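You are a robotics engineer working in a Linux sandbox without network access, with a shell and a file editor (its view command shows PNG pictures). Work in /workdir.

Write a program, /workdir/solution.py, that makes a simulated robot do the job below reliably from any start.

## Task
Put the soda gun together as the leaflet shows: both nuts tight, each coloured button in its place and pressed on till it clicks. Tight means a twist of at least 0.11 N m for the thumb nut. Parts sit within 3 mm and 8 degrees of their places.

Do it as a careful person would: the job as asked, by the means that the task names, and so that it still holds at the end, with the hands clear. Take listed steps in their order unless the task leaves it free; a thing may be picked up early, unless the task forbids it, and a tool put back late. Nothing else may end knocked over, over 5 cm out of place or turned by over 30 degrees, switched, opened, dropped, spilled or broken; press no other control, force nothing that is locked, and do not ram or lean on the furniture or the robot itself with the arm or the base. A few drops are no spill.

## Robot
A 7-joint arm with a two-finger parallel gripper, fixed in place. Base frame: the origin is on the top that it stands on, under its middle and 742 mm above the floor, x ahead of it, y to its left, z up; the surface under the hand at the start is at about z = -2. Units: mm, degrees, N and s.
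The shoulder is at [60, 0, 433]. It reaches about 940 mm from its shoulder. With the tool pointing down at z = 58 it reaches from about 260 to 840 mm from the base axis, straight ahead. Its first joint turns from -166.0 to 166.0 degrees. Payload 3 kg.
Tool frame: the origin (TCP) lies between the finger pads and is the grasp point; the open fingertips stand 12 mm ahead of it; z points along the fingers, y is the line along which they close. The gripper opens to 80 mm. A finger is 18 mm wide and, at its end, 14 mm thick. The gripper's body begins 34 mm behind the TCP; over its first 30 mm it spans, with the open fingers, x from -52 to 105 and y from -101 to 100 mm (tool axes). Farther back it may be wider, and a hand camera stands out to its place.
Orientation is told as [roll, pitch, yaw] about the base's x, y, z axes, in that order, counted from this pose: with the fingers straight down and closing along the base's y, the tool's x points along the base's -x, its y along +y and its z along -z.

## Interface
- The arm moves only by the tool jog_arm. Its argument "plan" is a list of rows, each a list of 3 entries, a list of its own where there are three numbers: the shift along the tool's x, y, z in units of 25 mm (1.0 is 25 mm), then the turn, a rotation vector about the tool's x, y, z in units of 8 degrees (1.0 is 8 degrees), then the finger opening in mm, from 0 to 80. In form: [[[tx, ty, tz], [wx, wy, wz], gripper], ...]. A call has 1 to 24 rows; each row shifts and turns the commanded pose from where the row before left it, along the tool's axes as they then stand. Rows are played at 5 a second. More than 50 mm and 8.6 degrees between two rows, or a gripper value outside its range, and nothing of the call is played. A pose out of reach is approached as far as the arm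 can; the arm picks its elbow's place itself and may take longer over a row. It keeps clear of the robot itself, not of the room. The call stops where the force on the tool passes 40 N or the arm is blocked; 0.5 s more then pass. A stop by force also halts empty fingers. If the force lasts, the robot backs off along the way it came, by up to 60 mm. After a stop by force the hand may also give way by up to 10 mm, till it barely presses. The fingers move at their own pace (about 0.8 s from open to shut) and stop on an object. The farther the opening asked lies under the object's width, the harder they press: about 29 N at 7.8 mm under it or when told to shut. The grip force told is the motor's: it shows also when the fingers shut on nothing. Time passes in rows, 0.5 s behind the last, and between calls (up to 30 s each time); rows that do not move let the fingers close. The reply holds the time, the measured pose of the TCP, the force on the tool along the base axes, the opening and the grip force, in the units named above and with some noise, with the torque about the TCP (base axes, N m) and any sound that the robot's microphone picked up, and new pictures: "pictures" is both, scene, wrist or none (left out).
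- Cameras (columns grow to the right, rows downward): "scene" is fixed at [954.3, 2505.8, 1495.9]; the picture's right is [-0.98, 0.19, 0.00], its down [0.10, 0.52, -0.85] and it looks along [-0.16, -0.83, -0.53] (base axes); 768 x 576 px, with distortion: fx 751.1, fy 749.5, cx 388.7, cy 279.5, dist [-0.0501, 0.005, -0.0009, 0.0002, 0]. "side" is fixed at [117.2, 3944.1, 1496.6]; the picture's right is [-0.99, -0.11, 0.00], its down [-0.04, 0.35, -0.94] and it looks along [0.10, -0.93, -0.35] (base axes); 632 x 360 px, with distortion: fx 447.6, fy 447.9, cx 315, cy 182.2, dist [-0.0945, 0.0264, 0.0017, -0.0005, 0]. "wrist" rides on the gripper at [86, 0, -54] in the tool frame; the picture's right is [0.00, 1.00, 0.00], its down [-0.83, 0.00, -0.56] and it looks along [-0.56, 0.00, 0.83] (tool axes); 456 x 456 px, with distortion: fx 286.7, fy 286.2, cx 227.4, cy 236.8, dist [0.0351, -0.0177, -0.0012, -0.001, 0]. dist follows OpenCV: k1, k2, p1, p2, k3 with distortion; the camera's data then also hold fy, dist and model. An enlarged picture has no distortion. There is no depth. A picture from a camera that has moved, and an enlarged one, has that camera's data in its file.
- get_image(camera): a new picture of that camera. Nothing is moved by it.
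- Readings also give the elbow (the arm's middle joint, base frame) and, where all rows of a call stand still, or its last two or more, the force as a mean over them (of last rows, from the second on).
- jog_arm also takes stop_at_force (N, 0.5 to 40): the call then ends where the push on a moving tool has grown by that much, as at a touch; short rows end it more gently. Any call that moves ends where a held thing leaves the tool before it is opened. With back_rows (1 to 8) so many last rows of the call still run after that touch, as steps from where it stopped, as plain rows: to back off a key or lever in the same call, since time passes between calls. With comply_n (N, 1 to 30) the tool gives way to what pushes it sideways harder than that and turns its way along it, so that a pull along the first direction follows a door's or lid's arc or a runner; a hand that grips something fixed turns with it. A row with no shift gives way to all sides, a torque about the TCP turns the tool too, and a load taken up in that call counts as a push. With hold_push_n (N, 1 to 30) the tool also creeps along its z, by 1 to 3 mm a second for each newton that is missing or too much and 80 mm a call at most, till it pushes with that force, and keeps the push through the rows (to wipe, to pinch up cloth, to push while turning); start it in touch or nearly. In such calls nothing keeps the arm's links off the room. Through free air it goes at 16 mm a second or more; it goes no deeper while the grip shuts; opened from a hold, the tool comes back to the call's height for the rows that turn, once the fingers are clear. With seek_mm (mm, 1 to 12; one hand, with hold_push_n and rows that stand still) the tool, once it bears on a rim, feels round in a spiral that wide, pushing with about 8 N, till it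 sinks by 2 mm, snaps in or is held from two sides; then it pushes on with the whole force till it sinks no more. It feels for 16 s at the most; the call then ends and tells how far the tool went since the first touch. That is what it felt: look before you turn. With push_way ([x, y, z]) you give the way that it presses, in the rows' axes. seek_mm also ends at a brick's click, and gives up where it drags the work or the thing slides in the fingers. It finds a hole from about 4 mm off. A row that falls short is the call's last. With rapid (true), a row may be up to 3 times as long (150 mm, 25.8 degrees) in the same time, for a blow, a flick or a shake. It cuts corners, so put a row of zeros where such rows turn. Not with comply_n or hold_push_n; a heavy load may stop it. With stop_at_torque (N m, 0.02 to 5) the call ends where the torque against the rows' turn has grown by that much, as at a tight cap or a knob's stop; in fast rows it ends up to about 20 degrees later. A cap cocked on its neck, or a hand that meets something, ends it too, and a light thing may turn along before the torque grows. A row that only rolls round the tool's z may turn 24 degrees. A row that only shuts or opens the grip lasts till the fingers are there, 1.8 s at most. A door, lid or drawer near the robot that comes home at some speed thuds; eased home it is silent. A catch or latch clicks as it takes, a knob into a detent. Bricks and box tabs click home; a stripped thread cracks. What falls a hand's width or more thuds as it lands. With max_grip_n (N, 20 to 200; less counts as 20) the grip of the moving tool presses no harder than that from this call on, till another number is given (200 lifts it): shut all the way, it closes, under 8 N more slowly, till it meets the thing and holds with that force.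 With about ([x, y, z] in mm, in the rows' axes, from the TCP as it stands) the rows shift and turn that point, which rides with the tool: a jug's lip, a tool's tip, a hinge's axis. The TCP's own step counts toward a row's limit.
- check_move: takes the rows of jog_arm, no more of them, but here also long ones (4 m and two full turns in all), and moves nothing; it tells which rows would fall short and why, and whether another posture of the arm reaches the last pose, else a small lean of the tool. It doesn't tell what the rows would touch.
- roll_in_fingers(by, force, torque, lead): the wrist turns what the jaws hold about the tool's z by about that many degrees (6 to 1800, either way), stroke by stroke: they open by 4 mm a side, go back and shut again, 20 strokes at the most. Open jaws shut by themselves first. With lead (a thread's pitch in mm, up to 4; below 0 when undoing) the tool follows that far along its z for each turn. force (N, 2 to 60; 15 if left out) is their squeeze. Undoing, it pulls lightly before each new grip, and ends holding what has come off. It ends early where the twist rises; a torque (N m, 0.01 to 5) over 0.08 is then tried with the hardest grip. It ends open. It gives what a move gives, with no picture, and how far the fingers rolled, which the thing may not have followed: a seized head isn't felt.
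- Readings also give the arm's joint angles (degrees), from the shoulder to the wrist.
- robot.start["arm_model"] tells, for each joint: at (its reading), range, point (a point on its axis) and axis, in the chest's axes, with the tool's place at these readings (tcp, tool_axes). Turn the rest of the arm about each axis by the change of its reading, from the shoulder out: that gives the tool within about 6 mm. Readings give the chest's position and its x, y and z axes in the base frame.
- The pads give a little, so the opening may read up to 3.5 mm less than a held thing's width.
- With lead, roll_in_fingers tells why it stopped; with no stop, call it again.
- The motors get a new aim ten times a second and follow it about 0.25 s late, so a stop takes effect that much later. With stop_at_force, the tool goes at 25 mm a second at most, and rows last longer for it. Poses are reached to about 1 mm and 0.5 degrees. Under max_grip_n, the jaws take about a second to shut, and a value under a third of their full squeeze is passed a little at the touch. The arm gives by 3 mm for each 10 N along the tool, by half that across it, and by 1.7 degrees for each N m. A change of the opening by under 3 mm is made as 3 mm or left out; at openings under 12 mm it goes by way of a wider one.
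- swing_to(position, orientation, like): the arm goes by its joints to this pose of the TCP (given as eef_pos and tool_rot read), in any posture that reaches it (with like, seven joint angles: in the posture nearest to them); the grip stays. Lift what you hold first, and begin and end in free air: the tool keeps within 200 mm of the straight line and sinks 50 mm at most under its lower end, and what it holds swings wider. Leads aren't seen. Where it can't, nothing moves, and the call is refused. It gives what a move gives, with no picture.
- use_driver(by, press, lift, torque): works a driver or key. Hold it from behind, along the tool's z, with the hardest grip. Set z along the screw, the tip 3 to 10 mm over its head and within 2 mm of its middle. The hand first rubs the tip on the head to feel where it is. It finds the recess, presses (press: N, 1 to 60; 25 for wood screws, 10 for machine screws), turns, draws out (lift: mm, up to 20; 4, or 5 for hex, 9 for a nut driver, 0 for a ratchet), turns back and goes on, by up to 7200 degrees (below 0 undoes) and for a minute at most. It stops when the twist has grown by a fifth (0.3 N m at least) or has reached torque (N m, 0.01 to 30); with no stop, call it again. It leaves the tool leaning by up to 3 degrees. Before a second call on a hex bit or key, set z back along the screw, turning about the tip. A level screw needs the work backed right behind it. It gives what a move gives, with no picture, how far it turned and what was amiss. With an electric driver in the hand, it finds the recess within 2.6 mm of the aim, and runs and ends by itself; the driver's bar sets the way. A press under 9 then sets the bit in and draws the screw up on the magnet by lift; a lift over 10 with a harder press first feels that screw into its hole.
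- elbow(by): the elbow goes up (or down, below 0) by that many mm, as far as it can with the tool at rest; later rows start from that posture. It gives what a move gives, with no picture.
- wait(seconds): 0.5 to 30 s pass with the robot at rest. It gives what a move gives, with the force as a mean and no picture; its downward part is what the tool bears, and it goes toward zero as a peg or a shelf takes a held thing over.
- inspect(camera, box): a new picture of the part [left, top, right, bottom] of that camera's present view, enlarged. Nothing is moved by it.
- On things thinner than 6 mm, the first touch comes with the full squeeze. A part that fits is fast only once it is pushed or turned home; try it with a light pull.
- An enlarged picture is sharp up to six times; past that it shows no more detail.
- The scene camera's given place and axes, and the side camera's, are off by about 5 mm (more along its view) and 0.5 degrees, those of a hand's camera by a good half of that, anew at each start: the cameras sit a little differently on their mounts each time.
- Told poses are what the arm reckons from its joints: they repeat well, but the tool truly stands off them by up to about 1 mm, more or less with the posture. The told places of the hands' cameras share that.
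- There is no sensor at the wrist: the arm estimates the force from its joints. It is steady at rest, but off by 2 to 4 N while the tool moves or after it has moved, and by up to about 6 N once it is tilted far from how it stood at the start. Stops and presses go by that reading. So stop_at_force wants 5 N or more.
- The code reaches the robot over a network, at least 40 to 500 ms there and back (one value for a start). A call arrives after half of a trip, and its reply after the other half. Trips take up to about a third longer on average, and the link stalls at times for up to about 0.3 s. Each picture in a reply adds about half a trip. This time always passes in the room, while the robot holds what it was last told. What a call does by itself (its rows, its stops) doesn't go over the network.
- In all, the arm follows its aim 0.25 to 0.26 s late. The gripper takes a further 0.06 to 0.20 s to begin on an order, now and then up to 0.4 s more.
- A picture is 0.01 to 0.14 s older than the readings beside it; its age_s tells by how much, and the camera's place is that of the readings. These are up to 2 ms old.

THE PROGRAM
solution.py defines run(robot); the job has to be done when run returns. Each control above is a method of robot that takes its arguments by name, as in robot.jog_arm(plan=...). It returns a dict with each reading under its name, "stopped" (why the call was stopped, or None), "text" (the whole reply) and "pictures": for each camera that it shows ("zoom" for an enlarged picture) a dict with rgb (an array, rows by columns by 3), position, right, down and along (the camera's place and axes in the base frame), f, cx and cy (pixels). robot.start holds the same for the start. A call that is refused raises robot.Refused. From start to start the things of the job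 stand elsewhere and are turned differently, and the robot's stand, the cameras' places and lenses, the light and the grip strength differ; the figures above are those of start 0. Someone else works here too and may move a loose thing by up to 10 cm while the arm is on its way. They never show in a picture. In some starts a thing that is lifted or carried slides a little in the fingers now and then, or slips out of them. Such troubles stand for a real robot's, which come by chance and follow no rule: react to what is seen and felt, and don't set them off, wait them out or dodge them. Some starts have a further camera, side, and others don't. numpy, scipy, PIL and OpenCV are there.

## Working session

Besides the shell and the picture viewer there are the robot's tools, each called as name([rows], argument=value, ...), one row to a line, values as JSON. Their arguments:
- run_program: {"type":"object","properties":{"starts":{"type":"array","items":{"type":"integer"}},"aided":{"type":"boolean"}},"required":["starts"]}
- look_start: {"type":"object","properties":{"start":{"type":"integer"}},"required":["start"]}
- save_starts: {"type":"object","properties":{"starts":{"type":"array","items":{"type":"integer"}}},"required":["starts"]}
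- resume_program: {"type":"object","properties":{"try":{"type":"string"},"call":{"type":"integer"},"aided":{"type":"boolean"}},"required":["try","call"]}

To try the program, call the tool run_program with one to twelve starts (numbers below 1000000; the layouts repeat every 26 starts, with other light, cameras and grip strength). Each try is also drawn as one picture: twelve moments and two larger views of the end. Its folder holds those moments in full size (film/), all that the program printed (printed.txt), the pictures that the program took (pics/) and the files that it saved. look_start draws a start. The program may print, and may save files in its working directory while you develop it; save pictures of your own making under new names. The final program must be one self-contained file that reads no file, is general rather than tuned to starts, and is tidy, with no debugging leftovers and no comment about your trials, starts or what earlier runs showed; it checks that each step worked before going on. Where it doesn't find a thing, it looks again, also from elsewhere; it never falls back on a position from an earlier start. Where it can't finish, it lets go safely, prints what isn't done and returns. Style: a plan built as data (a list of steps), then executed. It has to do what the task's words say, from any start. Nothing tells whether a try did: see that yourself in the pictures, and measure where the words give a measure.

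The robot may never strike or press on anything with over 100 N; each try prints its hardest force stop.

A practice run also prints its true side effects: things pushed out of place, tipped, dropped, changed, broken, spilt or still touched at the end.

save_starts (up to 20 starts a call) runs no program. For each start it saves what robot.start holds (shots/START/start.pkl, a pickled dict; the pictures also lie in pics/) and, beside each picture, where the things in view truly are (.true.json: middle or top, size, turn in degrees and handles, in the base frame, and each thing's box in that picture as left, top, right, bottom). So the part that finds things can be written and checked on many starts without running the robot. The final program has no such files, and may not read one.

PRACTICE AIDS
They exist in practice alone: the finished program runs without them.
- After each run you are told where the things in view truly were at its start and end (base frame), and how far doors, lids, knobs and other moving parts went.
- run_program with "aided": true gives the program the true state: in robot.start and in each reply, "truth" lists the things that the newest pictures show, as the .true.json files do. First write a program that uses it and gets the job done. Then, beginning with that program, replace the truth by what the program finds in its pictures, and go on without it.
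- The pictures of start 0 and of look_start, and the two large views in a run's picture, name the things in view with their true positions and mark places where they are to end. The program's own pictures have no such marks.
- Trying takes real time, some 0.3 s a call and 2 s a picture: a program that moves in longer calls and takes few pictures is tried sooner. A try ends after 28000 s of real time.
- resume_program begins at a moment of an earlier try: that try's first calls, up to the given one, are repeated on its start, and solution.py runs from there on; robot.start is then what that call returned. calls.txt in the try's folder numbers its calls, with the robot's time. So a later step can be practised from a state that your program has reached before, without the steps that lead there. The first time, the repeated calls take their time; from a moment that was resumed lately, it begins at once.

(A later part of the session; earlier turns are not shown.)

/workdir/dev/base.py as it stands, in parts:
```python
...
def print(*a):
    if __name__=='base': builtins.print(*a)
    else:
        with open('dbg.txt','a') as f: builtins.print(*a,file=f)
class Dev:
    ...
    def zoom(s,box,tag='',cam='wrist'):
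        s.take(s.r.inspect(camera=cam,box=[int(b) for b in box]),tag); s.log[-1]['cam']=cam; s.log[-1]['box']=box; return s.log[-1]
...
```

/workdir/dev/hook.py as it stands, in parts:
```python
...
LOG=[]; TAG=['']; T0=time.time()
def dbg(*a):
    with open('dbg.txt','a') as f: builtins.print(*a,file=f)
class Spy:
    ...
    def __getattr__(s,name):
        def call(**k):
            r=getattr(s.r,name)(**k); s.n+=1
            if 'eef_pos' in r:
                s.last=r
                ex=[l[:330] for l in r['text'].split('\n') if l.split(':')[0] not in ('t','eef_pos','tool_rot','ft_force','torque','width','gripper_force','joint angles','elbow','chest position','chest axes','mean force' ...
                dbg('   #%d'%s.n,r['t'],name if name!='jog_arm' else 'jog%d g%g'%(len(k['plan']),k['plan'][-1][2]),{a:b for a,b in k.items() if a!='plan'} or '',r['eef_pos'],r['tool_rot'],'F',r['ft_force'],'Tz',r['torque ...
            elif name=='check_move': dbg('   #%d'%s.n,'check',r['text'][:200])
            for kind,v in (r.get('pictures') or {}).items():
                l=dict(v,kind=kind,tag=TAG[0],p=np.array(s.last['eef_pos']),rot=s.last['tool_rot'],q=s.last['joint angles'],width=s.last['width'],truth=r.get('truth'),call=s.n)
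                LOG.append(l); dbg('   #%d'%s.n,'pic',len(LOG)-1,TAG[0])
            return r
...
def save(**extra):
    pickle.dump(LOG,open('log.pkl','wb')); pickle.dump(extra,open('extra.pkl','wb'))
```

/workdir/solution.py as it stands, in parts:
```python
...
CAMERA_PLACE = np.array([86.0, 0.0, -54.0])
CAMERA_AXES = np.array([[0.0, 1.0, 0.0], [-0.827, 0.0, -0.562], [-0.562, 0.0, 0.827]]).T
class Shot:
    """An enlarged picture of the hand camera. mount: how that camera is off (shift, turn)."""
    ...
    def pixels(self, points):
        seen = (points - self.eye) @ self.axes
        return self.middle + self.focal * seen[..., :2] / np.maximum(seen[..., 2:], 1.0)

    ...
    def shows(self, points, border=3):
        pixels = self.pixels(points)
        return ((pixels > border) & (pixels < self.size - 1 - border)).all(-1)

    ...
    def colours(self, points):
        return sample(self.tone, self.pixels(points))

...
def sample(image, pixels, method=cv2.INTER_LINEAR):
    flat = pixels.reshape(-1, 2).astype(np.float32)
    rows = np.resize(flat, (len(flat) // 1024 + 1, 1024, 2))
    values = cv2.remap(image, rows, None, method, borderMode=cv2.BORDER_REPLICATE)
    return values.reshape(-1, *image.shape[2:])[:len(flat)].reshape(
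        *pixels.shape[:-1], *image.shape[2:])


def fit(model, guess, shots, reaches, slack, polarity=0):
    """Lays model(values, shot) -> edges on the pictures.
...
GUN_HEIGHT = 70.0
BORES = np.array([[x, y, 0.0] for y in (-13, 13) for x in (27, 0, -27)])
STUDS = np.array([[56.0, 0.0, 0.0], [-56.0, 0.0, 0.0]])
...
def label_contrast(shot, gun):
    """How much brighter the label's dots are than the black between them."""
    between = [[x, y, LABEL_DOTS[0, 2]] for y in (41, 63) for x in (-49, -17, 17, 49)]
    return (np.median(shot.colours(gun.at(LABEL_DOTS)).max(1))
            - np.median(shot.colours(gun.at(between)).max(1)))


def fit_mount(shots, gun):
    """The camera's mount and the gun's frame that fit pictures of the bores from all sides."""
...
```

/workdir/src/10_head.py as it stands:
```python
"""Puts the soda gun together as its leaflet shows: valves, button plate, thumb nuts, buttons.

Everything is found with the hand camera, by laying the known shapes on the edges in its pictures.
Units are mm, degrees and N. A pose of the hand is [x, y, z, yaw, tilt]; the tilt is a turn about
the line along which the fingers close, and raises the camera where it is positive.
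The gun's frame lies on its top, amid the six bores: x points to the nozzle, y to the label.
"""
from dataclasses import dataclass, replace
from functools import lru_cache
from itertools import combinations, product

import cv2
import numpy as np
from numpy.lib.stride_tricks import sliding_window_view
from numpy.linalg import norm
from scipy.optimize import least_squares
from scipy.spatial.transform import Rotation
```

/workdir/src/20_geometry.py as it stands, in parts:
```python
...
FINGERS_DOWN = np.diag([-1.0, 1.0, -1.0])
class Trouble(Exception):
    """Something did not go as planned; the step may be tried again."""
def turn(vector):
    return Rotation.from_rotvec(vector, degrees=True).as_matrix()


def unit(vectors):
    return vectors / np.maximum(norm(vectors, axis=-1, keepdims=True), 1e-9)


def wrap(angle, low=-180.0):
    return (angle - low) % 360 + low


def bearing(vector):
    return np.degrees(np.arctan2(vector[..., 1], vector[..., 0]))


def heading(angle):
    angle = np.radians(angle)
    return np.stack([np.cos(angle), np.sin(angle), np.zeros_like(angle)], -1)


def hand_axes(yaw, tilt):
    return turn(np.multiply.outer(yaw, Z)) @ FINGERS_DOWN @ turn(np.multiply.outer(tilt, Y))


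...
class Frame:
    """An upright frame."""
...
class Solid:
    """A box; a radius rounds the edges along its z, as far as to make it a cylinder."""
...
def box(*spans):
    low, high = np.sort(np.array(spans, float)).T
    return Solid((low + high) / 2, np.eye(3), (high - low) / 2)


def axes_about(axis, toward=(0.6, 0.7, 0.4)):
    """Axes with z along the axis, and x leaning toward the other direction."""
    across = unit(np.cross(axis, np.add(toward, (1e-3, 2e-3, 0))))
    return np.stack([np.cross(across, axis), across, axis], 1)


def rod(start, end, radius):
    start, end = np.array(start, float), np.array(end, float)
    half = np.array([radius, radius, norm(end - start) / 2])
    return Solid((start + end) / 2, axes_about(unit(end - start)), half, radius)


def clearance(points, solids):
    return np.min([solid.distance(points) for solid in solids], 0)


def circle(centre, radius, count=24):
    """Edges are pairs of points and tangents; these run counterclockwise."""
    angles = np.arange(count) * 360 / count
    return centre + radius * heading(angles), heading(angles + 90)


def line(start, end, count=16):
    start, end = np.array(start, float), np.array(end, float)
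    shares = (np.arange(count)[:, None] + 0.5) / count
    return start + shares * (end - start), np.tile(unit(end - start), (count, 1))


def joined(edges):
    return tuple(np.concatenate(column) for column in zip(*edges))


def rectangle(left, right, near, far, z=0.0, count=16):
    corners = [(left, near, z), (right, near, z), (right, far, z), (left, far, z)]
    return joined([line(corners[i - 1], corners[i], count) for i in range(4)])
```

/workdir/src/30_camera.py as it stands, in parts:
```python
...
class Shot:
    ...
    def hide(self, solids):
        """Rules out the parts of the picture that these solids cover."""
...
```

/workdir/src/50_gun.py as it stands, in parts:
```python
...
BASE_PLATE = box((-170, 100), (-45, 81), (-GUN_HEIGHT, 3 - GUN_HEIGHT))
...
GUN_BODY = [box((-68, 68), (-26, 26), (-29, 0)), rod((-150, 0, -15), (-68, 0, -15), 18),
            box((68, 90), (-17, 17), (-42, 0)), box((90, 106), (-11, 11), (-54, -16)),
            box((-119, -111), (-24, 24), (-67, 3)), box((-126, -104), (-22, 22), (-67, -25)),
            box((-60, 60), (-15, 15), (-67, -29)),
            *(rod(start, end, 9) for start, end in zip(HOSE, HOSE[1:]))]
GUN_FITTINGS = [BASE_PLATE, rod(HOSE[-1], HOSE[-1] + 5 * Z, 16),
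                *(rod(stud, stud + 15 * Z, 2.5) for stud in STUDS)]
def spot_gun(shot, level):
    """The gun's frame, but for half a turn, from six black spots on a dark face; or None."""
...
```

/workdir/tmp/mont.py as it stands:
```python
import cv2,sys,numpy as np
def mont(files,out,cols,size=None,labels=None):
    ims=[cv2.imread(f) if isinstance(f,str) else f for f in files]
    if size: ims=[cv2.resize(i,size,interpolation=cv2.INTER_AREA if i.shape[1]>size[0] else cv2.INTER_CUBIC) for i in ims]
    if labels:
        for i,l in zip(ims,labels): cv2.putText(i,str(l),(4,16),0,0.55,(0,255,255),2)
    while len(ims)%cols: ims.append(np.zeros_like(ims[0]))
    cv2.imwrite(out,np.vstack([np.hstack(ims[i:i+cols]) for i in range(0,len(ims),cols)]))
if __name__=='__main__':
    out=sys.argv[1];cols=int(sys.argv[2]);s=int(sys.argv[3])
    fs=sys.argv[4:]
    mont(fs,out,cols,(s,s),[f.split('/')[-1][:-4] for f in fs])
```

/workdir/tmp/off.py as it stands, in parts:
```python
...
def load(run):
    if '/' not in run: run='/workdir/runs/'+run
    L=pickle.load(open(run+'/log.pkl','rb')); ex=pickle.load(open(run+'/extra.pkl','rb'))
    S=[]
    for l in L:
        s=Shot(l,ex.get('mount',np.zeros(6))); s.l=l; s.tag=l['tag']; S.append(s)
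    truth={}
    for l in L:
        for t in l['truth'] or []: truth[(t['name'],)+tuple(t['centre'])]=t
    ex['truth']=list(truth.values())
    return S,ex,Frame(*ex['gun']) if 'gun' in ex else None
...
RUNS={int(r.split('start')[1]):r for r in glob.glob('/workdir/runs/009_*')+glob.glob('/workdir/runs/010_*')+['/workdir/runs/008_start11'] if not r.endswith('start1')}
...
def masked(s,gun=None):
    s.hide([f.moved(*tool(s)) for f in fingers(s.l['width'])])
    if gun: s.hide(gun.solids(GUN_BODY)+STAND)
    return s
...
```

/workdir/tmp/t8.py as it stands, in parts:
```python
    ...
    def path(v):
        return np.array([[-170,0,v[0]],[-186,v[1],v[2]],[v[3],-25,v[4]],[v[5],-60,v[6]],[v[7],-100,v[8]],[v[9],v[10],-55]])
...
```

```bash
cd /workdir && df -h . | tail -1; du -sh runs; ls runs/011_start0/pics | head -8; ls runs/011_start0/pics | wc -l; ls runs/012_start0/pics | head -4; grep -c pic runs/011_start0/dbg.txt; python - <<'E'
import pickle,cv2,numpy as np,glob
L=pickle.load(open('/workdir/runs/011_start0/log.pkl','rb'))
f=sorted(glob.glob('/workdir/runs/011_start0/pics/*zoom.png'))
print(len(f),len(L),np.abs(cv2.imread(f[3])[...,::-1].astype(int)-L[3]['rgb']).max(), L[3].keys())
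E
cat > tmp/t1.py <<'E'
exec(open('/workdir/tmp/off.py').read())
RUNS[1]='/workdir/runs/009_start1'
for n in sorted(RUNS):
    S,ex,gun=load(RUNS[n]); t0=time.time()
    r=[spot_gun(s,66) for s in S if s.tag in('search','gun','wide')]
    print(n,'%.1f'%(time.time()-t0),' '.join('-' if g is None else '%d'%norm((g.origin-(gun or g).origin)[:2]) for g in r))
E
python tmp/t1.py
```

```text
/dev/vda        252G  2.4G   79G   3% /
874M	runs
000_scene.json
000_scene.png
000_side.json
000_side.png
000_wrist.json
000_wrist.png
004_zoom.json
004_zoom.png
78
115_zoom.json
115_zoom.png
116_wrist.json
116_wrist.png
36
36 36 0 dict_keys(['position', 'right', 'down', 'along', 'f', 'cx', 'cy', 'age_s', 'rgb', 'kind', 'tag', 'p', 'rot', 'q', 'width', 'truth', 'call'])
0 0.1 1 1 0 1 0 0 0 0 0 1 1 1 0 1 -
1 0.0 0 0
2 0.1 0 0 2 0 2 - 2 2 2 - 1 - 2 1 -
3 0.1 1 0 1 0 1 2 2 1 2 - 0 - - 0 1
4 0.1 1 0 3 0 3 2 2 3 3 - 1 - - - 2
5 0.1 0 0 1 0 2 1 1 1 1 - 0 - 1 1 -
6 0.1 - 3 0 3 0 2 2 2 3 2 - 3 4 - 0 -
7 0.1 1 0 2 0 2 2 2 2 2 3 1 - 1 0 -
8 0.1 2 0 2 0 2 2 2 2 3 - 0 1 2 1 2
9 0.1 1 0 1 0 1 1 1 1 1 0 0 - 1 0 -
10 0.1 1 0 1 0 1 1 1 2 1 3 1 - 1 1 -
11 0.1 - 0 0 2 0 2 1 1 1 1 - 0 - 1 1 -
12 0.1 2 0 3 0 2 3 3 3 3 4 1 - 2 2 -
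13 0.1 1 0 1 0 1 1 1 1 1 - 0 1 0 1 -
14 0.1 - 0 0 2 0 2 2 2 2 2 - 1 1 - 1 -
15 0.1 1 0 3 0 3 3 3 3 3 4 1 - 3 3 -
17 0.1 2 0 2 0 2 2 3 3 3 4 1 0 2 2 -
18 0.1 - 0 0 0 0 0 0 0 0 0 - 0 - 0 0 -
19 0.1 1 0 2 0 1 2 2 2 2 2 0 - 2 2 -
20 0.1 3 0 2 0 1 1 1 2 1 3 1 - 0 1 -
21 0.1 1 0 2 0 2 2 2 2 2 - 1 0 0 0 2
22 0.1 0 0 1 0 1 1 1 1 1 - 0 - 2 1 -
23 0.1 - 3 0 3 0 2 - 2 3 3 - 1 1 1 1 3
24 0.1 0 0 2 0 1 2 2 2 2 - 1 - - 0 1
25 0.1 1 0 2 0 2 2 2 2 2 3 0 - 2 2 -
```

```bash
cd /workdir && python - <<'E'
s=open('src/10_head.py').read()
s=s.replace("from dataclasses","import heapq\nfrom dataclasses").replace("import least_squares","import least_squares, linear_sum_assignment")
open('src/10_head.py','w').write(s)
s=open('src/20_geometry.py').read()
s=s.replace('''def clearance(points, solids):
    return np.min([solid.distance(points) for solid in solids], 0)
''','''def clearance(points, solids, enough=100.0):
    """How far each point is from the nearest solid, but no more than enough."""
    cloud = points.reshape(-1, 3)
    low, high = cloud.min(0), cloud.max(0)
    gaps = np.full(points.shape[:-1], enough)
    for solid in solids:
        if norm(solid.middle - solid.middle.clip(low, high)) < norm(solid.half) + enough:
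            gaps = np.minimum(gaps, solid.distance(points))
    return gaps


def choices(*ranges):
    """Every combination of the values, as one array for each range."""
    return np.array(list(product(*ranges)), float).T
''')
open('src/20_geometry.py','w').write(s)
E
cat > src/40_arm.py <<'E'
# ---------------------------------------------------------------- the arm

SHOULDER = np.array([60.0, 0.0, 433.0])
UPPER_ARM, FOREARM = 326.6, 392.8
YAW_SPAN = (-100.0, 195.0)  # of the hand against the arm's own bearing, as the last joint allows
STAND = [box((-205, 140), (-135, 210), (78, 100)), rod((0, 0, 0), (0, 0, 80), 105),
         box((-90, 135), (-92, 92), (100, 200)), rod((60, 0, 200), (60, 0, 350), 70)]
PALM = [box((-19, 19), (-101, 101), (-60, -34)), box((-24, 24), (-101, 101), (-100, -60)),
        box((-52, -19), (-16, 16), (-86, -50)), box((73, 108), (-14, 14), (-88, -52)),
        box((24, 73), (-14, 14), (-108, -72))]


def fingers(opening):
    """Pads and shanks in the tool's frame."""
    return [box((-half, half), side * (opening / 2 + np.array(across)), along) for side in (-1, 1)
            for half, across, along in ((9, (0, 14), (-6, 12)), (10, (3, 20), (-17, -6)),
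                                        (10.5, (6, 26), (-34, -17)))]


def reachable_yaw(point, yaw):
    """That yaw, counted so that the last joint gets there."""
    return wrap(yaw, bearing(point - SHOULDER) + sum(YAW_SPAN) / 2 - 180)


def poses_for(target, point, yaw, tilt):
    """The poses that bring a point, given in the tool's frame, to the target."""
    place = target - np.einsum("...ij,...j", hand_axes(yaw, tilt), point)
    return np.concatenate([place, np.stack([reachable_yaw(place, yaw), tilt], -1)], -1)


def view_poses(target, distance, yaw, tilt):
    """The poses that have the target in the middle of the camera's view."""
    return poses_for(target, CAMERA_PLACE + np.multiply.outer(distance, CAMERA_AXES[:, 2]), yaw, tilt)


def posture(poses):
    """The tool's axes, and where flange, wrist and elbow are while the elbow is up."""
    axes = hand_axes(poses[:, 3], poses[:, 4])
    flange = poses[:, :3] - 207 * axes[..., 2]
    side = heading(bearing(flange - SHOULDER) + 90)
    wrist = flange + 88 * unit(np.cross(side, axes[..., 2]))
    span = norm(wrist - SHOULDER, axis=1, keepdims=True)
    along = ((span ** 2 + UPPER_ARM ** 2 - FOREARM ** 2) / (2 * span)).clip(-UPPER_ARM, UPPER_ARM)
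    way = (wrist - SHOULDER) / span
    elbow = SHOULDER + along * way + np.sqrt(UPPER_ARM ** 2 - along ** 2) * np.cross(way, side)
    return axes, flange, wrist, elbow


def strain(poses):
    """How awkward each pose is for the arm; infinite where it is out of reach."""
    axes, flange, wrist, elbow = posture(poses)
    outward = heading(bearing(flange - SHOULDER))

    def pitch(vectors):
        return np.degrees(np.arctan2((vectors * outward).sum(1), -vectors[:, 2]))

    span = norm(wrist - SHOULDER, axis=1)
    bend = pitch(wrist - elbow) - 12 - pitch(axes[..., 2])
    twist = poses[:, 3] - bearing(outward)
    lean = np.degrees(np.arcsin((axes[..., 2] * np.cross(Z, outward)).sum(1)))
    ahead = ((wrist - SHOULDER) * outward).sum(1)
    return sum(np.interp(value, limits, (3, 0, 0, 3), np.inf, np.inf) for value, limits in (
        (span, (245, 310, 670, 714)), (bend, (-26, -10, 150, 170)), (lean, (-53, -5, 5, 53)),
        (twist, (YAW_SPAN[0], -70, 165, YAW_SPAN[1])), (ahead, (150, 200, 800, 900))))


def arc(waypoints):
    """Closely spaced poses that lead through the waypoints, swinging round the shoulder."""
    offsets = waypoints[:, :3] - SHOULDER
    polar = np.c_[norm(offsets[:, :2], axis=1), bearing(offsets), waypoints[:, 2:]]
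    legs = []
    for start, end in zip(polar, polar[1:]):
        change = (end - start) * [1, np.radians(max(start[0], end[0])), 1, 1, 1]
        count = int(max(norm(change[:3]) / 30, norm(change[3:]) / 7)) + 1
        legs.append(np.linspace(start, end, count + 1)[1:])
    polar = np.concatenate(legs)
    return np.c_[(SHOULDER + polar[:, :1] * heading(polar[:, 1]))[:, :2], polar[:, 2:]]


class Arm:
    """Moves the hand along straight lines, and keeps its readings."""

    def __init__(self, robot):
        self.robot = robot
        self.lens = robot.start["pictures"]["wrist"]
        self.mount = np.zeros(6)
        self.heard = ""
        self.note(robot.start)
        self.opening = float(np.clip(self.width, 0, 80))

    def note(self, reply, aim=None):
        """Keeps a reply's readings. aim: where the call should have ended, if nothing stopped it."""
        self.reply = reply
        self.place = np.array(reply["eef_pos"], float)
        self.axes = Rotation.from_euler("xyz", reply["tool_rot"], degrees=True).as_matrix()
        self.axes = self.axes @ FINGERS_DOWN
        self.joints = np.array(reply["joint angles"], float)
        self.width = reply["width"]
        self.heard += "".join(row for row in reply["text"].splitlines() if row.startswith("heard"))
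        self.aim_place, self.aim_axes = aim or (self.place, self.axes)

    @property
    def pose(self):
        yaw = reachable_yaw(self.place, bearing(self.axes[:, 1]) - 90)
        return np.r_[self.place, yaw, np.degrees(np.arctan2(self.axes[2, 0], -self.axes[2, 2]))]

    def rows(self, poses, step, swing):
        """The rows that lead through the poses, by at most step mm and swing degrees each."""
        rows, place, axes = [], self.aim_place, self.aim_axes
        start = np.r_[place, self.pose[3:]]
        for end in poses:
            count = int(max(norm(end[:3] - start[:3]) / step, norm(end[3:] - start[3:]) / swing)) + 1
            for pose in np.linspace(start, end, count + 1)[1:]:
                new_axes = hand_axes(*pose[3:])
                spin = Rotation.from_matrix(axes.T @ new_axes).as_rotvec(degrees=True)
                spin *= min(1, (swing + 1) / max(norm(spin), 1e-9))
                rows.append([((pose[:3] - place) @ axes / 25).tolist(), (spin / 8).tolist(),
                             self.opening])
                place, axes = pose[:3], axes @ turn(spin)
            start = end
        return rows

    def go(self, *poses, step=35.0, **guards):
        """Goes through the poses; tells whether it got to the last without a stop."""
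        rows = self.rows(poses, step, 7.5)
        for first in range(0, len(rows), 24):
            reply = self.robot.jog_arm(plan=rows[first:first + 24], **guards)
            if reply["stopped"] or "out of reach" in reply["text"]:
                self.note(reply)
                return False
            self.note(reply, (poses[-1][:3], hand_axes(*poses[-1][3:])))
        return True

    def move(self, *poses, **options):
        """Goes through free air, and learns from the miss where the arm's own aim lies."""
        if not self.go(*poses, **options):
            raise Trouble(self.reply["stopped"] or "a pose was out of reach")
        miss = Rotation.from_matrix(self.axes @ self.aim_axes.T).as_rotvec(degrees=True)
        self.aim_place = self.aim_place + 0.4 * (self.place - self.aim_place)
        self.aim_axes = turn(0.4 * miss) @ self.aim_axes

    def reaches(self, poses):
        fewer = poses[::-(len(poses) // 22 + 1)][::-1]
        try:
            return "fall short" not in self.robot.check_move(plan=self.rows(fewer, 900, 170))["text"]
        except self.robot.Refused:
            return False

    def hold_still(self, count, **options):
        reply = self.robot.jog_arm(plan=[[[0, 0, 0], [0, 0, 0], self.opening]] * count, **options)
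        self.note(reply, None if options or reply["stopped"] else (self.aim_place, self.aim_axes))

    def grip(self, opening):
        self.opening = float(opening)
        self.hold_still(2)

    def shoot(self, point=None, radius=None):
        """A picture of what lies within radius of the point, or of the whole view."""
        size = self.lens["rgb"].shape[0]
        middle, half = np.full(2, size / 2), size / 2
        if point is not None:
            seen = ((point - self.place) @ self.axes - CAMERA_PLACE) @ CAMERA_AXES - self.mount[:3]
            scale = self.lens["f"] / max(seen[2], 1.0)
            half = np.clip(radius * scale, size / 12, size / 2)
            middle = np.clip([self.lens["cx"], self.lens["cy"]] + scale * seen[:2], half, size - half)
        area = np.round(np.r_[middle - half, middle + half]).astype(int).tolist()
        shot = Shot(self.robot.inspect(camera="wrist", box=area)["pictures"]["zoom"], self.mount)
        return shot.hide([solid.moved(self.place, self.axes) for solid in fingers(self.width + 2)])


E
cat > src/60_parts.py <<'E'
# ---------------------------------------------------------------- the parts


@dataclass(frozen=True)
class Turned:
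    """A round kind of part.

    profile: (height, radius) from foot to head. rims: such circles that show inside the outline.
    holds: where it can be gripped, as (from height, to height, width); the best comes first.
    """
    name: str
    count: int
    profile: tuple
    rims: tuple
    holds: tuple

    @property
    def height(self):
        return self.profile[-1][0]

    @property
    def radius(self):
        return max(radius for _, radius in self.profile)

    @property
    def barrels(self):
        return [(low, high, radius) for (low, radius), (high, _) in zip(self.profile, self.profile[1:])
                if high - low > 4]

    @property
    def solids(self):
        return [rod(-self.height / 2 * Z, (min(high + 2.5, self.height) - self.height / 2) * Z, radius)
                for _, high, radius in self.barrels]

    @lru_cache(maxsize=None)
    def outline(self, slant):
        """The edges that show from slant degrees off the axis, toward x."""
        heights, radii = np.array(self.profile).T
        view = turn(slant * Y) @ Z

        def blocked(points, way):
            rays = points[:, None] + np.geomspace(0.2, 40, 40)[:, None] * way
            within = np.interp(rays[..., 2], heights, radii, 0, 0) - norm(rays[..., :2], axis=2)
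            return (within > 0.02).any(1)

        edges = []
        for height, radius in sorted({*self.profile, *self.rims}):
            points, tangents = circle(height * Z, radius, 4 * round(radius))
            shown = ~blocked(points, -view) | ((height, radius) in self.rims)
            edges.append((points[shown], tangents[shown]))
        for (low, high, radius), side in product(self.barrels, (-Y, Y)):
            count = round((high - low) * view[0] / 1.6)
            edges.append(line(radius * side + low * Z, radius * side + high * Z, count))
        points, tangents = joined(edges)
        shown = ~blocked(points, view)
        return points[shown] - self.height / 2 * Z, tangents[shown]

    def edges(self, view):
        points, tangents = self.outline(2 * round(np.degrees(np.arccos(view[2].clip(-1, 1))) / 2))
        x, y = unit(view[:2] + 1e-6)
        spin = np.array([[x, y, 0], [-y, x, 0], [0, 0, 1]])
        return points @ spin, tangents @ spin


class Plate:
    name, count, height, radius = "button plate", 1, 6, 73
    holds = ((-1.3, 6, 52),)
    solids = [box((-68, 68), (-26, 26), (-3, 3))]
    face = joined([*(circle(bore + 3 * Z, 5.6, 14) for bore in BORES),
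                   *(circle(stud + 3 * Z, 3.3, 8) for stud in STUDS), rectangle(-68, 68, -26, 26, 3, 8)])

    def edges(self, view):
        return self.face


VALVE = Turned("valve", 6, ((0, 5), (1.4, 6.5), (17.4, 6.5), (17.5, 5), (33.5, 5), (36, 3.5)),
               ((36, 3.5), (17.4, 6.5), (13.3, 6.5), (5.3, 6.5), (0, 5)), ((17.4, 36, 10), (0.5, 17.4, 13)))
NUT = Turned("thumb nut", 2, ((0, 7.8), (2, 7.8), (2.1, 5.7), (7.9, 5.7), (8, 9.5), (18, 9.5), (19, 8.55)),
             ((19, 8.55), (8, 9.5), (0, 7.8), (0, 3)), ((6, 19, 19),))
BUTTON = Turned("button", 6, ((0, 8), (11.8, 8), (13, 6.85)),
                ((13, 6.85), (0, 8), (0, 5.3)), ((0.5, 13, 16),))
PLATE = Plate()
KINDS = (VALVE, PLATE, NUT, BUTTON)


@dataclass(eq=False)
class Part:
    """Its z runs from foot to head. score tells how well the pictures bear it out."""
    kind: object
    middle: np.ndarray
    axes: np.ndarray
    score: float = 0.0
    colour: np.ndarray = None

    @property
    def axis(self):
        return self.axes[:, 2]

    @property
    def stance(self):
        """1 if it stands, 0 if it lies on its side, -1 if it stands on its head."""
        return round(self.axis[2])

    @property
    def solids(self):
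        return [solid.moved(self.middle, self.axes) for solid in self.kind.solids]

    def at(self, height):
        return self.middle + (height - self.kind.height / 2) * self.axis

    def moved(self, place, axes):
        return replace(self, middle=place + axes @ self.middle, axes=axes @ self.axes)

    def nudged(self, change):
        return replace(self, middle=self.middle + change[:3], axes=turn(change[3:]) @ self.axes)

    def edges(self, eye, like=None):
        """The edges that show from the eye; like: a nearby pose that decides which ones those are."""
        like = like or self
        points, tangents = self.kind.edges(unit(eye - like.middle) @ like.axes)
        return self.middle + points @ self.axes.T, tangents @ self.axes.T


def standing(kind, foot, yaw=0.0):
    return Part(kind, foot + kind.height / 2 * Z, turn(yaw * Z))


def rests(kind, stances=(1, 0, -1)):
    """The ways in which a part of that kind can rest on the origin."""
    if kind is PLATE:
        return [standing(kind, height * Z, yaw) for height in (0, 14) for yaw in range(0, 180, 3)]
    upright = standing(kind, np.zeros(3))
    lying = [Part(kind, kind.radius * Z, axes_about(heading(float(angle))))
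             for angle in range(0, 360, 10 if kind is VALVE else 20)]
    ways = [upright, replace(upright, axes=turn(180 * X)), *lying]
    return [part for part in ways if part.stance in stances]


# ---------------------------------------------------------------- finding things on the table


def edge_field(image):
    """The edges as complex numbers: the angle is twice the edge's, the size 1 on a clear edge."""
    tone = np.log(image.clip(0) + 40)
    slopes = (cv2.Scharr(tone, -1, 0, 1) - 1j * cv2.Scharr(tone, -1, 1, 0)) / 32
    nearby = cv2.dilate((np.abs(slopes) ** 2).sum(2), np.ones((3, 3)))
    return (slopes ** 2).sum(2) / (nearby + 0.035 ** 2)


def flattened(shot, grid):
    """The picture as it falls on a level grid of points."""
    blur = 0.45 * norm(grid[0, 1] - grid[0, 0]) * shot.scale(grid.mean((0, 1)))
    tone = cv2.GaussianBlur(shot.rgb, (0, 0), np.clip(blur, 0.4, 8))
    return sample(tone, shot.pixels(grid), cv2.INTER_CUBIC)


def level_grid(frame, xs, ys, z):
    return frame.at(np.stack(np.broadcast_arrays(xs, ys[:, None], z), -1))


def spot_parts(shots, area, half, shapes):
    """Where the shapes may rest within half (x, y) of the area's origin; the likeliest first."""
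    lift, rim = 10.0, 76
    cell = int(np.clip(min(shot.eye[2] - area.origin[2] for shot in shots) / 9, 20, 40))
    counts = np.ceil(2 * np.array(half) / cell).astype(int)
    xs, ys = (np.arange(-rim, count * cell + rim) - count * cell // 2 for count in counts)
    grid = level_grid(area, xs, ys, lift)
    views = [(area.local(shot.eye), edge_field(flattened(shot, grid)), shot.shows(grid)) for shot in shots]
    busy = np.any([(np.abs(field) > 0.6) & shown for _, field, shown in views], 0)
    views = [(eye, sliding_window_view(field * shown, (cell, cell)),
              sliding_window_view(shown, (cell, cell))) for eye, field, shown in views]
    found = []
    for column, row in product(*(rim + cell * np.arange(count) for count in counts)):
        if busy[row - 8:row + cell + 8, column - 8:column + cell + 8].sum() < 15:
            continue
        agreed, seen = np.zeros((2, len(shapes), cell, cell))
        for (eye, field, shown), (index, shape) in product(views, enumerate(shapes)):
            eye = eye - [xs[column + cell // 2], ys[row + cell // 2], 0]
            points, tangents = shape.edges(eye)
            rays = np.stack([points, points + 0.1 * tangents]) - eye
            here, ahead = (eye + rays * (lift - eye[2]) / rays[..., 2:]) @ [1, 1j, 0]
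            at = (row + here.imag.round().astype(int).clip(-rim, rim),
                  column + here.real.round().astype(int).clip(-rim, rim))
            expected = np.exp(-2j * np.angle(ahead - here)).astype(np.complex64)
            agreed[index] += np.tensordot(expected, field[at], 1).real / len(here)
            seen[index] += shown[at].sum(0, np.uint8) / len(here)
        scores = agreed / (seen + 0.3)
        best = scores.max(0)
        for y, x in np.argwhere((best > 0.18) & (best == cv2.dilate(best, np.ones((11, 11))))):
            shape = replace(shapes[scores[:, y, x].argmax()], score=best[y, x])
            found.append(shape.moved(area.at([xs[column + x], ys[row + y], 0]), turn(area.yaw * Z)))
    return sorted(found, key=lambda part: -part.score)


def refine(part, shots, freedom, reaches=(1.5, 0.7, 0.4)):
    """The part, laid closely on the pictures.

    freedom: rows of (shift, turn); each is a way in which the part may be off, by a likely amount.
    """
    values, support = fit(lambda v, shot: part.nudged(v @ freedom).edges(shot.eye, part),
                          np.zeros(len(freedom)), shots, reaches, np.ones(len(freedom)))
    return replace(part.nudged(values @ freedom), score=support)


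def spot_leaflet(shots, table):
    """Solids round the leaflet and what is kept beside it, from its foot: a long edge on the table."""
    xs, ys = np.arange(-450, 450, 1.5), np.arange(-440, -110, 1.5)
    grid = level_grid(table, xs, ys, 0)
    shown = [shot.shows(grid) for shot in shots]
    field = sum(edge_field(flattened(shot, grid)) * seen for shot, seen in zip(shots, shown))
    field = field / np.maximum(sum(shown), 1.5)
    lines = []
    for angle in np.arange(-25, 25, 0.25):
        rows = np.arange(len(ys))[:, None] + np.round(xs * np.tan(np.radians(angle)) / 1.5).astype(int)
        fits = (field[rows.clip(0, len(ys) - 1), np.arange(len(xs))] * np.exp(-2j * np.radians(angle))).real
        total = np.cumsum(np.where((rows > 0) & (rows < len(ys) - 1), fits, 0) - 0.45, 1)
        runs = total - np.minimum.accumulate(total, 1)
        row, last = np.unravel_index(runs.argmax(), runs.shape)
        lines.append((runs.max(), ys[row], angle, xs[total[row, :last + 1].argmin()], xs[last]))
    _, y, angle, first, last = max(lines)
    if last - first < 300:
        raise Trouble("the leaflet was not found")
    ends = np.array([first - 15, last + 15]) / np.cos(np.radians(angle))
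    sheet = box(ends, (-200, 0), (-20, 320)).moved(np.zeros(3), turn(18 * X))
    foot = Frame(table.at([0, y, 0]), table.yaw + angle)
    return foot.solids([sheet, box(ends, (-230, -100), (0, 305)), box((last, 700), (-230, -50), (0, 120))])


def spot_rack(shots, table):
    """The blue valve stand as a list of one solid; an empty list if there is none."""
    grid = level_grid(table, np.arange(104, 460, 2), np.arange(-180, 220, 2), 14)
    votes = 0
    for shot in shots:
        red, _, blue = np.moveaxis(shot.colours(grid), -1, 0)
        votes = votes + shot.shows(grid) * np.sign(blue - 1.25 * red)
    outlines = cv2.findContours((votes > 0).astype(np.uint8), cv2.RETR_EXTERNAL, cv2.CHAIN_APPROX_SIMPLE)[0]
    patches = [cv2.minAreaRect(outline) for outline in outlines if cv2.contourArea(outline) > 1900]
    return [Solid(grid[round(y), round(x)] - 7 * Z, turn((table.yaw + angle) * Z), np.array([*size, 7]) + 1)
            for (x, y), size, angle in patches]


E
cat > src/70_bench.py <<'E'
# ---------------------------------------------------------------- getting about

PALM_SKIN = np.concatenate([solid.skin(12) for solid in PALM])


@lru_cache(maxsize=None)
def finger_skin(opening):
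    return np.concatenate([solid.skin(5) for solid in fingers(opening)])


class Bench:
    """What is known to stand where."""

    def __init__(self, gun):
        self.gun = gun
        self.table = Frame(gun.origin - GUN_HEIGHT * Z, gun.yaw)
        self.screens = STAND + gun.solids(GUN_BODY)
        self.furniture = self.table.solids([box((-400, 400), (-500, -230), (0, 300))])
        self.low_things = gun.solids(GUN_FITTINGS)
        self.loose, self.fitted = [], []

    def floor(self, points):
        """The height of the table or the gun's base plate under the points."""
        local = self.gun.local(points) - BASE_PLATE.middle
        return self.table.origin[2] + 3.0 * (np.abs(local) < BASE_PLATE.half)[..., :2].all(-1)

    def obstacles(self, but=None):
        parts = [solid for part in self.loose + self.fitted if part is not but for solid in part.solids]
        return self.screens + self.furniture + self.low_things + parts

    def free_sight(self, point, eyes):
        """How far the lines of sight from the eyes to the point stay from all that could hide it."""
        rays = point + np.geomspace(14, 300, 30)[:, None] * unit(eyes - point)[..., None, :]
        return clearance(rays, self.screens + self.furniture).min(-1)


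class Pilot:
    """Chooses poses that are clear and within reach, and takes the hand there."""

    def __init__(self, arm, bench):
        self.arm, self.bench = arm, bench
        self.held = None  # the part between the fingers, in the tool's frame

    def room(self, poses, obstacles, opening, load=None):
        """How far hand, forearm and load stay from the obstacles at each pose."""
        axes, flange, wrist, elbow = posture(poses)

        def placed(points):
            return poses[:, None, :3] + points @ axes.transpose(0, 2, 1)

        palm, pads = placed(PALM_SKIN), placed(finger_skin(round(opening)))
        links = np.concatenate([np.linspace(flange + 70 * axes[..., 2], flange - 40 * axes[..., 2], 4),
                                np.linspace(wrist, elbow, 6)])
        gaps = [clearance(palm, obstacles, 30).min(1) - 3, clearance(pads, obstacles, 30).min(1),
                clearance(links, obstacles).min(0) - 58, (palm[..., 2] - self.bench.floor(palm)).min(1) - 2,
                5 * (pads[..., 2] - self.bench.floor(pads)).min(1)]
        if load:
            skin = np.concatenate([solid.skin(8) for solid in load.solids])
            gaps.append(clearance(placed(skin), obstacles, 30).min(1) + 4)
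        return np.min(gaps, 0)

    def route(self, goal):
        """Poses that lead to the goal, as low as is safe; None if there are none."""
        start, top = self.arm.pose, self.bench.table.origin[2]
        obstacles = self.bench.obstacles() + [box((-2e3, 2e3), (-2e3, 2e3), (top - 50, top + 36))]
        opening = max(self.arm.opening, self.arm.width)
        needed = min(14, self.room(np.array([start, goal]), obstacles, opening, self.held).min() - 1)
        for height, near, far, lean in ((0, 0, 999, 1), (110, 0, 999, 1), (150, 330, 740, 1),
                                        (190, 380, 680, 1), (220, 400, 640, 0), (400, 430, 620, 0)):
            over = np.array([start, goal]) * [1, 1, 1, 1, lean]
            offsets = over[:, :2] - SHOULDER[:2]
            over[:, :2] = SHOULDER[:2] + unit(offsets) * norm(offsets, axis=1)[:, None].clip(near, far)
            over[:, 2] = over[:, 2].clip(top + height)
            poses = arc(np.array([start, *(pose for pose, end in zip(over, (start, goal))
                                           if norm(pose - end) > 1), goal]))
            if (np.isfinite(strain(poses)[min(2, len(poses) - 1):]).all()
                    and self.room(poses, obstacles, opening, self.held).min() >= needed):
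                return poses
        return None

    def approach(self, paths, costs, room):
        """Goes to the first pose of the best of the paths, and gives that path.

        room(path) tells how many mm a path has to spare; the fewer, the more it costs.
        """
        paths = np.asarray(paths)
        costs = (costs + strain(paths.reshape(-1, 5)).reshape(len(paths), -1).max(1)
                 + np.abs(paths[:, 0, 3] - self.arm.pose[3]) / 200)
        queue = sorted((cost, True, index) for index, cost in enumerate(costs) if np.isfinite(cost))
        refusals = 0
        while queue and refusals < 40:
            cost, unchecked, index = heapq.heappop(queue)
            if unchecked:
                spare = room(paths[index])
                if spare > 0.5:
                    heapq.heappush(queue, (cost + max(20 / spare - 2, 0), False, index))
                continue
            route = self.route(paths[index, 0])
            if route is not None and self.arm.reaches(np.r_[route, paths[index, 1:]]):
                self.arm.move(*route)
                return paths[index]
            refusals += 1
        raise Trouble("no clear way was found")

    def look(self, point, radius, distance=170, others=(), side=None):
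        """A slanting picture of the point, from another direction than the other shots."""
        farther, yaws, tilts = choices((0, 60, 130, 230), range(0, 360, 15), (-20, -10, 0, 10, 20, 30))
        poses = view_poses(point, distance + farther, yaws, tilts)
        eyes = poses[:, :3] + hand_axes(yaws, tilts) @ CAMERA_PLACE
        ways = unit(eyes - point)
        costs = farther / 100 + np.abs(tilts) / 15 + (18 - self.bench.free_sight(point, eyes)).clip(0) / 2
        for shot in others:
            costs += 8 * (0.7 - norm(ways - unit(shot.eye - point), axis=1)).clip(0)
        if side is not None:
            costs -= 4 * ways @ side
        obstacles, top = self.bench.obstacles(), self.bench.table.origin[2]
        self.arm.opening = 80.0
        self.approach(poses[:, None], np.where(poses[:, 2] > top + 70, costs, np.inf),
                      lambda path: self.room(path, obstacles, 80).min() - 10)
        if self.arm.width < 75:
            self.arm.grip(80)
        return self.snapshot(point, radius)

    def snapshot(self, point, radius):
        """A picture from here, with all ruled out that stands before the point."""
        shot = self.arm.shoot(point, radius)
        ray = point + np.outer((0, 10), unit(shot.eye - point))
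        return shot.hide([solid for solid in self.bench.screens
                          if radius > 100 or np.diff(solid.distance(ray))[0] < 0])


E
cat > src/80_scout.py <<'E'
# ---------------------------------------------------------------- looking about

TILES = [(x, y) for row, y in enumerate((-150, 30, 210)) for x in (-365, -135, 95, 325)[::(-1) ** row]]
ON_TABLE = np.diag([2, 2, 1, 0, 0, 6.0])[[0, 1, 2, 5]]


def sight_gun(arm):
    """Looks round from high up till the gun is seen; gives its rough frame and a close picture."""
    arm.opening = 80.0
    arm.move(np.r_[arm.place[:2], max(arm.place[2], 430), arm.pose[3:]])
    first = bearing(arm.place - SHOULDER) + 20
    for way in sorted((25, -45, 80), key=lambda angle: abs(angle - first)) + [50, -10, -80]:
        arm.move(*arc(np.array([arm.pose, np.r_[SHOULDER + 430 * heading(way), way, 24]])))
        gun = spot_gun(arm.shoot(), GUN_HEIGHT - 4)
        if gun:
            arm.move(view_poses(gun.origin, 400, bearing(gun.origin - SHOULDER), 30))
            shot = arm.shoot(gun.origin, 110)
            gun = spot_gun(shot, gun.origin[2])
        if gun:
            return max((Frame(gun.origin, gun.yaw + half) for half in (0, 180)),
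                       key=lambda frame: label_contrast(shot, frame)), shot
    raise Trouble("the gun was not found")


def measure_gun(arm):
    """Circles the gun, to learn both where it is and how the camera sits on the hand."""
    gun, shot = sight_gun(arm)
    shots, way = [shot], bearing(gun.origin - SHOULDER)
    for distance, yaw, tilt in ((260, 0, 0), (170, 0, 30), (150, -75, 0), (160, 5, -15), (150, 85, 0),
                                (160, 165, -15), (180, 165, 25), (260, 100, 0)):
        arm.move(view_poses(gun.origin, distance, way + yaw, tilt))
        shots.append(arm.shoot(gun.origin, 60))
    arm.mount, gun = fit_mount(shots, gun)
    return gun


class Scout:
    """Finds what stands on the table."""

    def __init__(self, pilot):
        self.pilot, self.bench = pilot, pilot.bench
        self.seen = {tile: [] for tile in TILES}

    def map_furniture(self):
        table, shots = self.bench.table, []
        for x, y in ((-150, -210), (130, -210), (220, -20)):
            shots.append(self.pilot.look(table.at([x, y, 0]), 330, 500, side=table.along(Y) / 2))
        self.bench.furniture = spot_leaflet(shots, table)
        self.bench.low_things += spot_rack(shots, table)

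    def sweep(self):
        """Pictures of the whole work area from two sides; gives what may be parts."""
        table, guesses = self.bench.table, []
        for side in (1, -1):
            for tile in TILES[::side]:
                point = table.at([*tile, 10])
                offset = (point - SHOULDER) * [1, 1, 0]
                point += unit(offset) * (np.clip(norm(offset), 200, 830) - norm(offset))
                try:
                    self.seen[tile].append(
                        self.pilot.look(point, 150, 380, self.seen[tile], side * table.along(Y)))
                except Trouble as t:
                    dbg(tile, t)
        return guesses


E
python - <<'E'
s=open('/workdir/dev/hook.py').read()
s=s.replace("l=dict(v,kind=kind","l=dict(v,rgb=cv2.imencode('.png',v['rgb'])[1],kind=kind")
open('/workdir/dev/hook.py','w').write(s)
s=open('/workdir/tmp/off.py').read()
s=s.replace("        s=Shot(l,","        if l['rgb'].ndim<3: l['rgb']=cv2.imdecode(l['rgb'],1)\n        s=Shot(l,")
open('/workdir/tmp/off.py','w').write(s)
E
cat > dev/e9.py <<'E'
def run(robot):
    robot=Spy(robot); arm=Arm(robot); ex={}
    try:
        TAG[0]='gun'
        gun=measure_gun(arm)
        ex.update(mount=arm.mount,gun=(gun.origin,gun.yaw)); dbg('MOUNT',arm.mount,gun)
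        bench=Bench(gun); pilot=Pilot(arm,bench); scout=Scout(pilot)
        TAG[0]='wide'; scout.map_furniture(); dbg(bench.furniture[1],bench.low_things[-1])
        TAG[0]='tile'; scout.sweep()
        T={}
        for l in LOG:
            for t in l['truth'] or []:
                if t['name'] in('valve','thumb nut','button plate') or t['name'].endswith(' button'):
                    if not any(norm(np.subtract(t['centre'],k))<3 for k in T): T[tuple(t['centre'])]=t
        todo=[(np.array(k),t['name']) for k,t in T.items()]
        todo+=[(bench.table.at([x,y,10]),'none') for x,y in ((34,55),(-17,50),(-205,-118),(98,0))]
        while todo:
            c,name=todo.pop(int(np.argmin([norm(c-arm.place) for c,_ in todo])))
            TAG[0]='close:%s:%d,%d,%d'%(name,*c)
            r=95 if 'plate' in name else 45
            a=pilot.look(c,r,170 if r<50 else 230); b=pilot.look(c,r,170 if r<50 else 230,[a])
    except Exception as e:
        import traceback; dbg(traceback.format_exc()); print('FAIL',e)
    save(**ex)
E
cat src/*.py dev/hook.py dev/e9.py > solution.py
cat > tmp/t10.py <<'E'
exec(open('/workdir/tmp/off.py').read())
for n in sorted(RUNS):
    S,ex,gun=load(RUNS[n]); t0=time.time(); b=Bench(gun)
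    W=[masked(s,gun) for s in S if s.tag=='wide'][:3]
    try: L=spot_leaflet(W,b.table)[1]
    except Trouble: print(n,'none'); continue
    R=spot_rack(W,b.table)
    t=[t for t in ex['truth'] if t['name']=='leaflet']
    o=''
    if t:
        t=t[0]; f=Frame(np.array(t['centre']),t['yaw']+180); c=f.local(L.middle)
        o='ends %d %d foot %d'%(c[0]-L.half[0]+t['size'][0]/2,c[0]+L.half[0]-t['size'][0]/2,c[1]+165-t['size'][1]/2)
    print(n,'%.1fs'%(time.time()-t0),o,[(gun.local(r.middle).round()[:2],r.half.round()[:2]) for r in R])
E
python tmp/t10.py
```

```text
0 0.6s ends -9 15 foot 3 [(array([206.,  32.]), array([47., 71.]))]
2 0.5s ends -15 12 foot -2 [(array([228.,   8.]), array([45., 68.]))]
3 0.6s ends -16 11 foot 0 []
4 0.5s ends -17 13 foot -1 [(array([232.,  10.]), array([45., 68.]))]
5 0.6s ends -14 13 foot -3 [(array([228.,   8.]), array([47., 70.]))]
6 0.5s ends 1 12 foot 4 [(array([228.,   6.]), array([45., 68.]))]
7 0.5s ends -14 16 foot -2 [(array([228.,   8.]), array([45., 68.]))]
8 0.5s ends -17 13 foot -1 [(array([228.,  10.]), array([46., 69.]))]
9 0.5s ends -16 16 foot -2 [(array([228.,   8.]), array([69., 46.]))]
10 0.5s ends -17 12 foot -2 [(array([230.,   8.]), array([46., 69.]))]
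11 0.6s ends -17 12 foot -1 [(array([228.,   8.]), array([46., 68.]))]
12 0.6s ends -11 18 foot -1 [(array([228.,  10.]), array([69., 45.]))]
13 0.5s ends -17 13 foot 0 [(array([230.,   8.]), array([47., 70.]))]
14 0.6s ends -8 10 foot -3 [(array([228.,   8.]), array([47., 68.]))]
15 0.5s ends -53 6 foot 3 [(array([228.,  10.]), array([45., 68.]))]
17 0.5s ends -17 12 foot -2 [(array([228.,  10.]), array([45., 70.]))]
18 0.6s ends -16 14 foot 0 [(array([228.,   8.]), array([46., 68.]))]
19 0.6s ends -16 14 foot -1 [(array([228.,  10.]), array([68., 45.]))]
20 0.5s ends -14 16 foot 0 [(array([228.,   8.]), array([69., 46.]))]
21 0.5s ends -14 15 foot 0 [(array([228.,   8.]), array([46., 68.]))]
22 0.6s ends -15 6 foot 3 [(array([228.,  10.]), array([45., 68.]))]
23 0.6s ends -15 17 foot -1 [(array([228.,   8.]), array([44., 69.]))]
24 0.6s ends -17 13 foot 0 [(array([230.,  10.]), array([47., 69.]))]
25 0.6s ends -17 14 foot -1 [(array([230.,  10.]), array([45., 67.]))]
```

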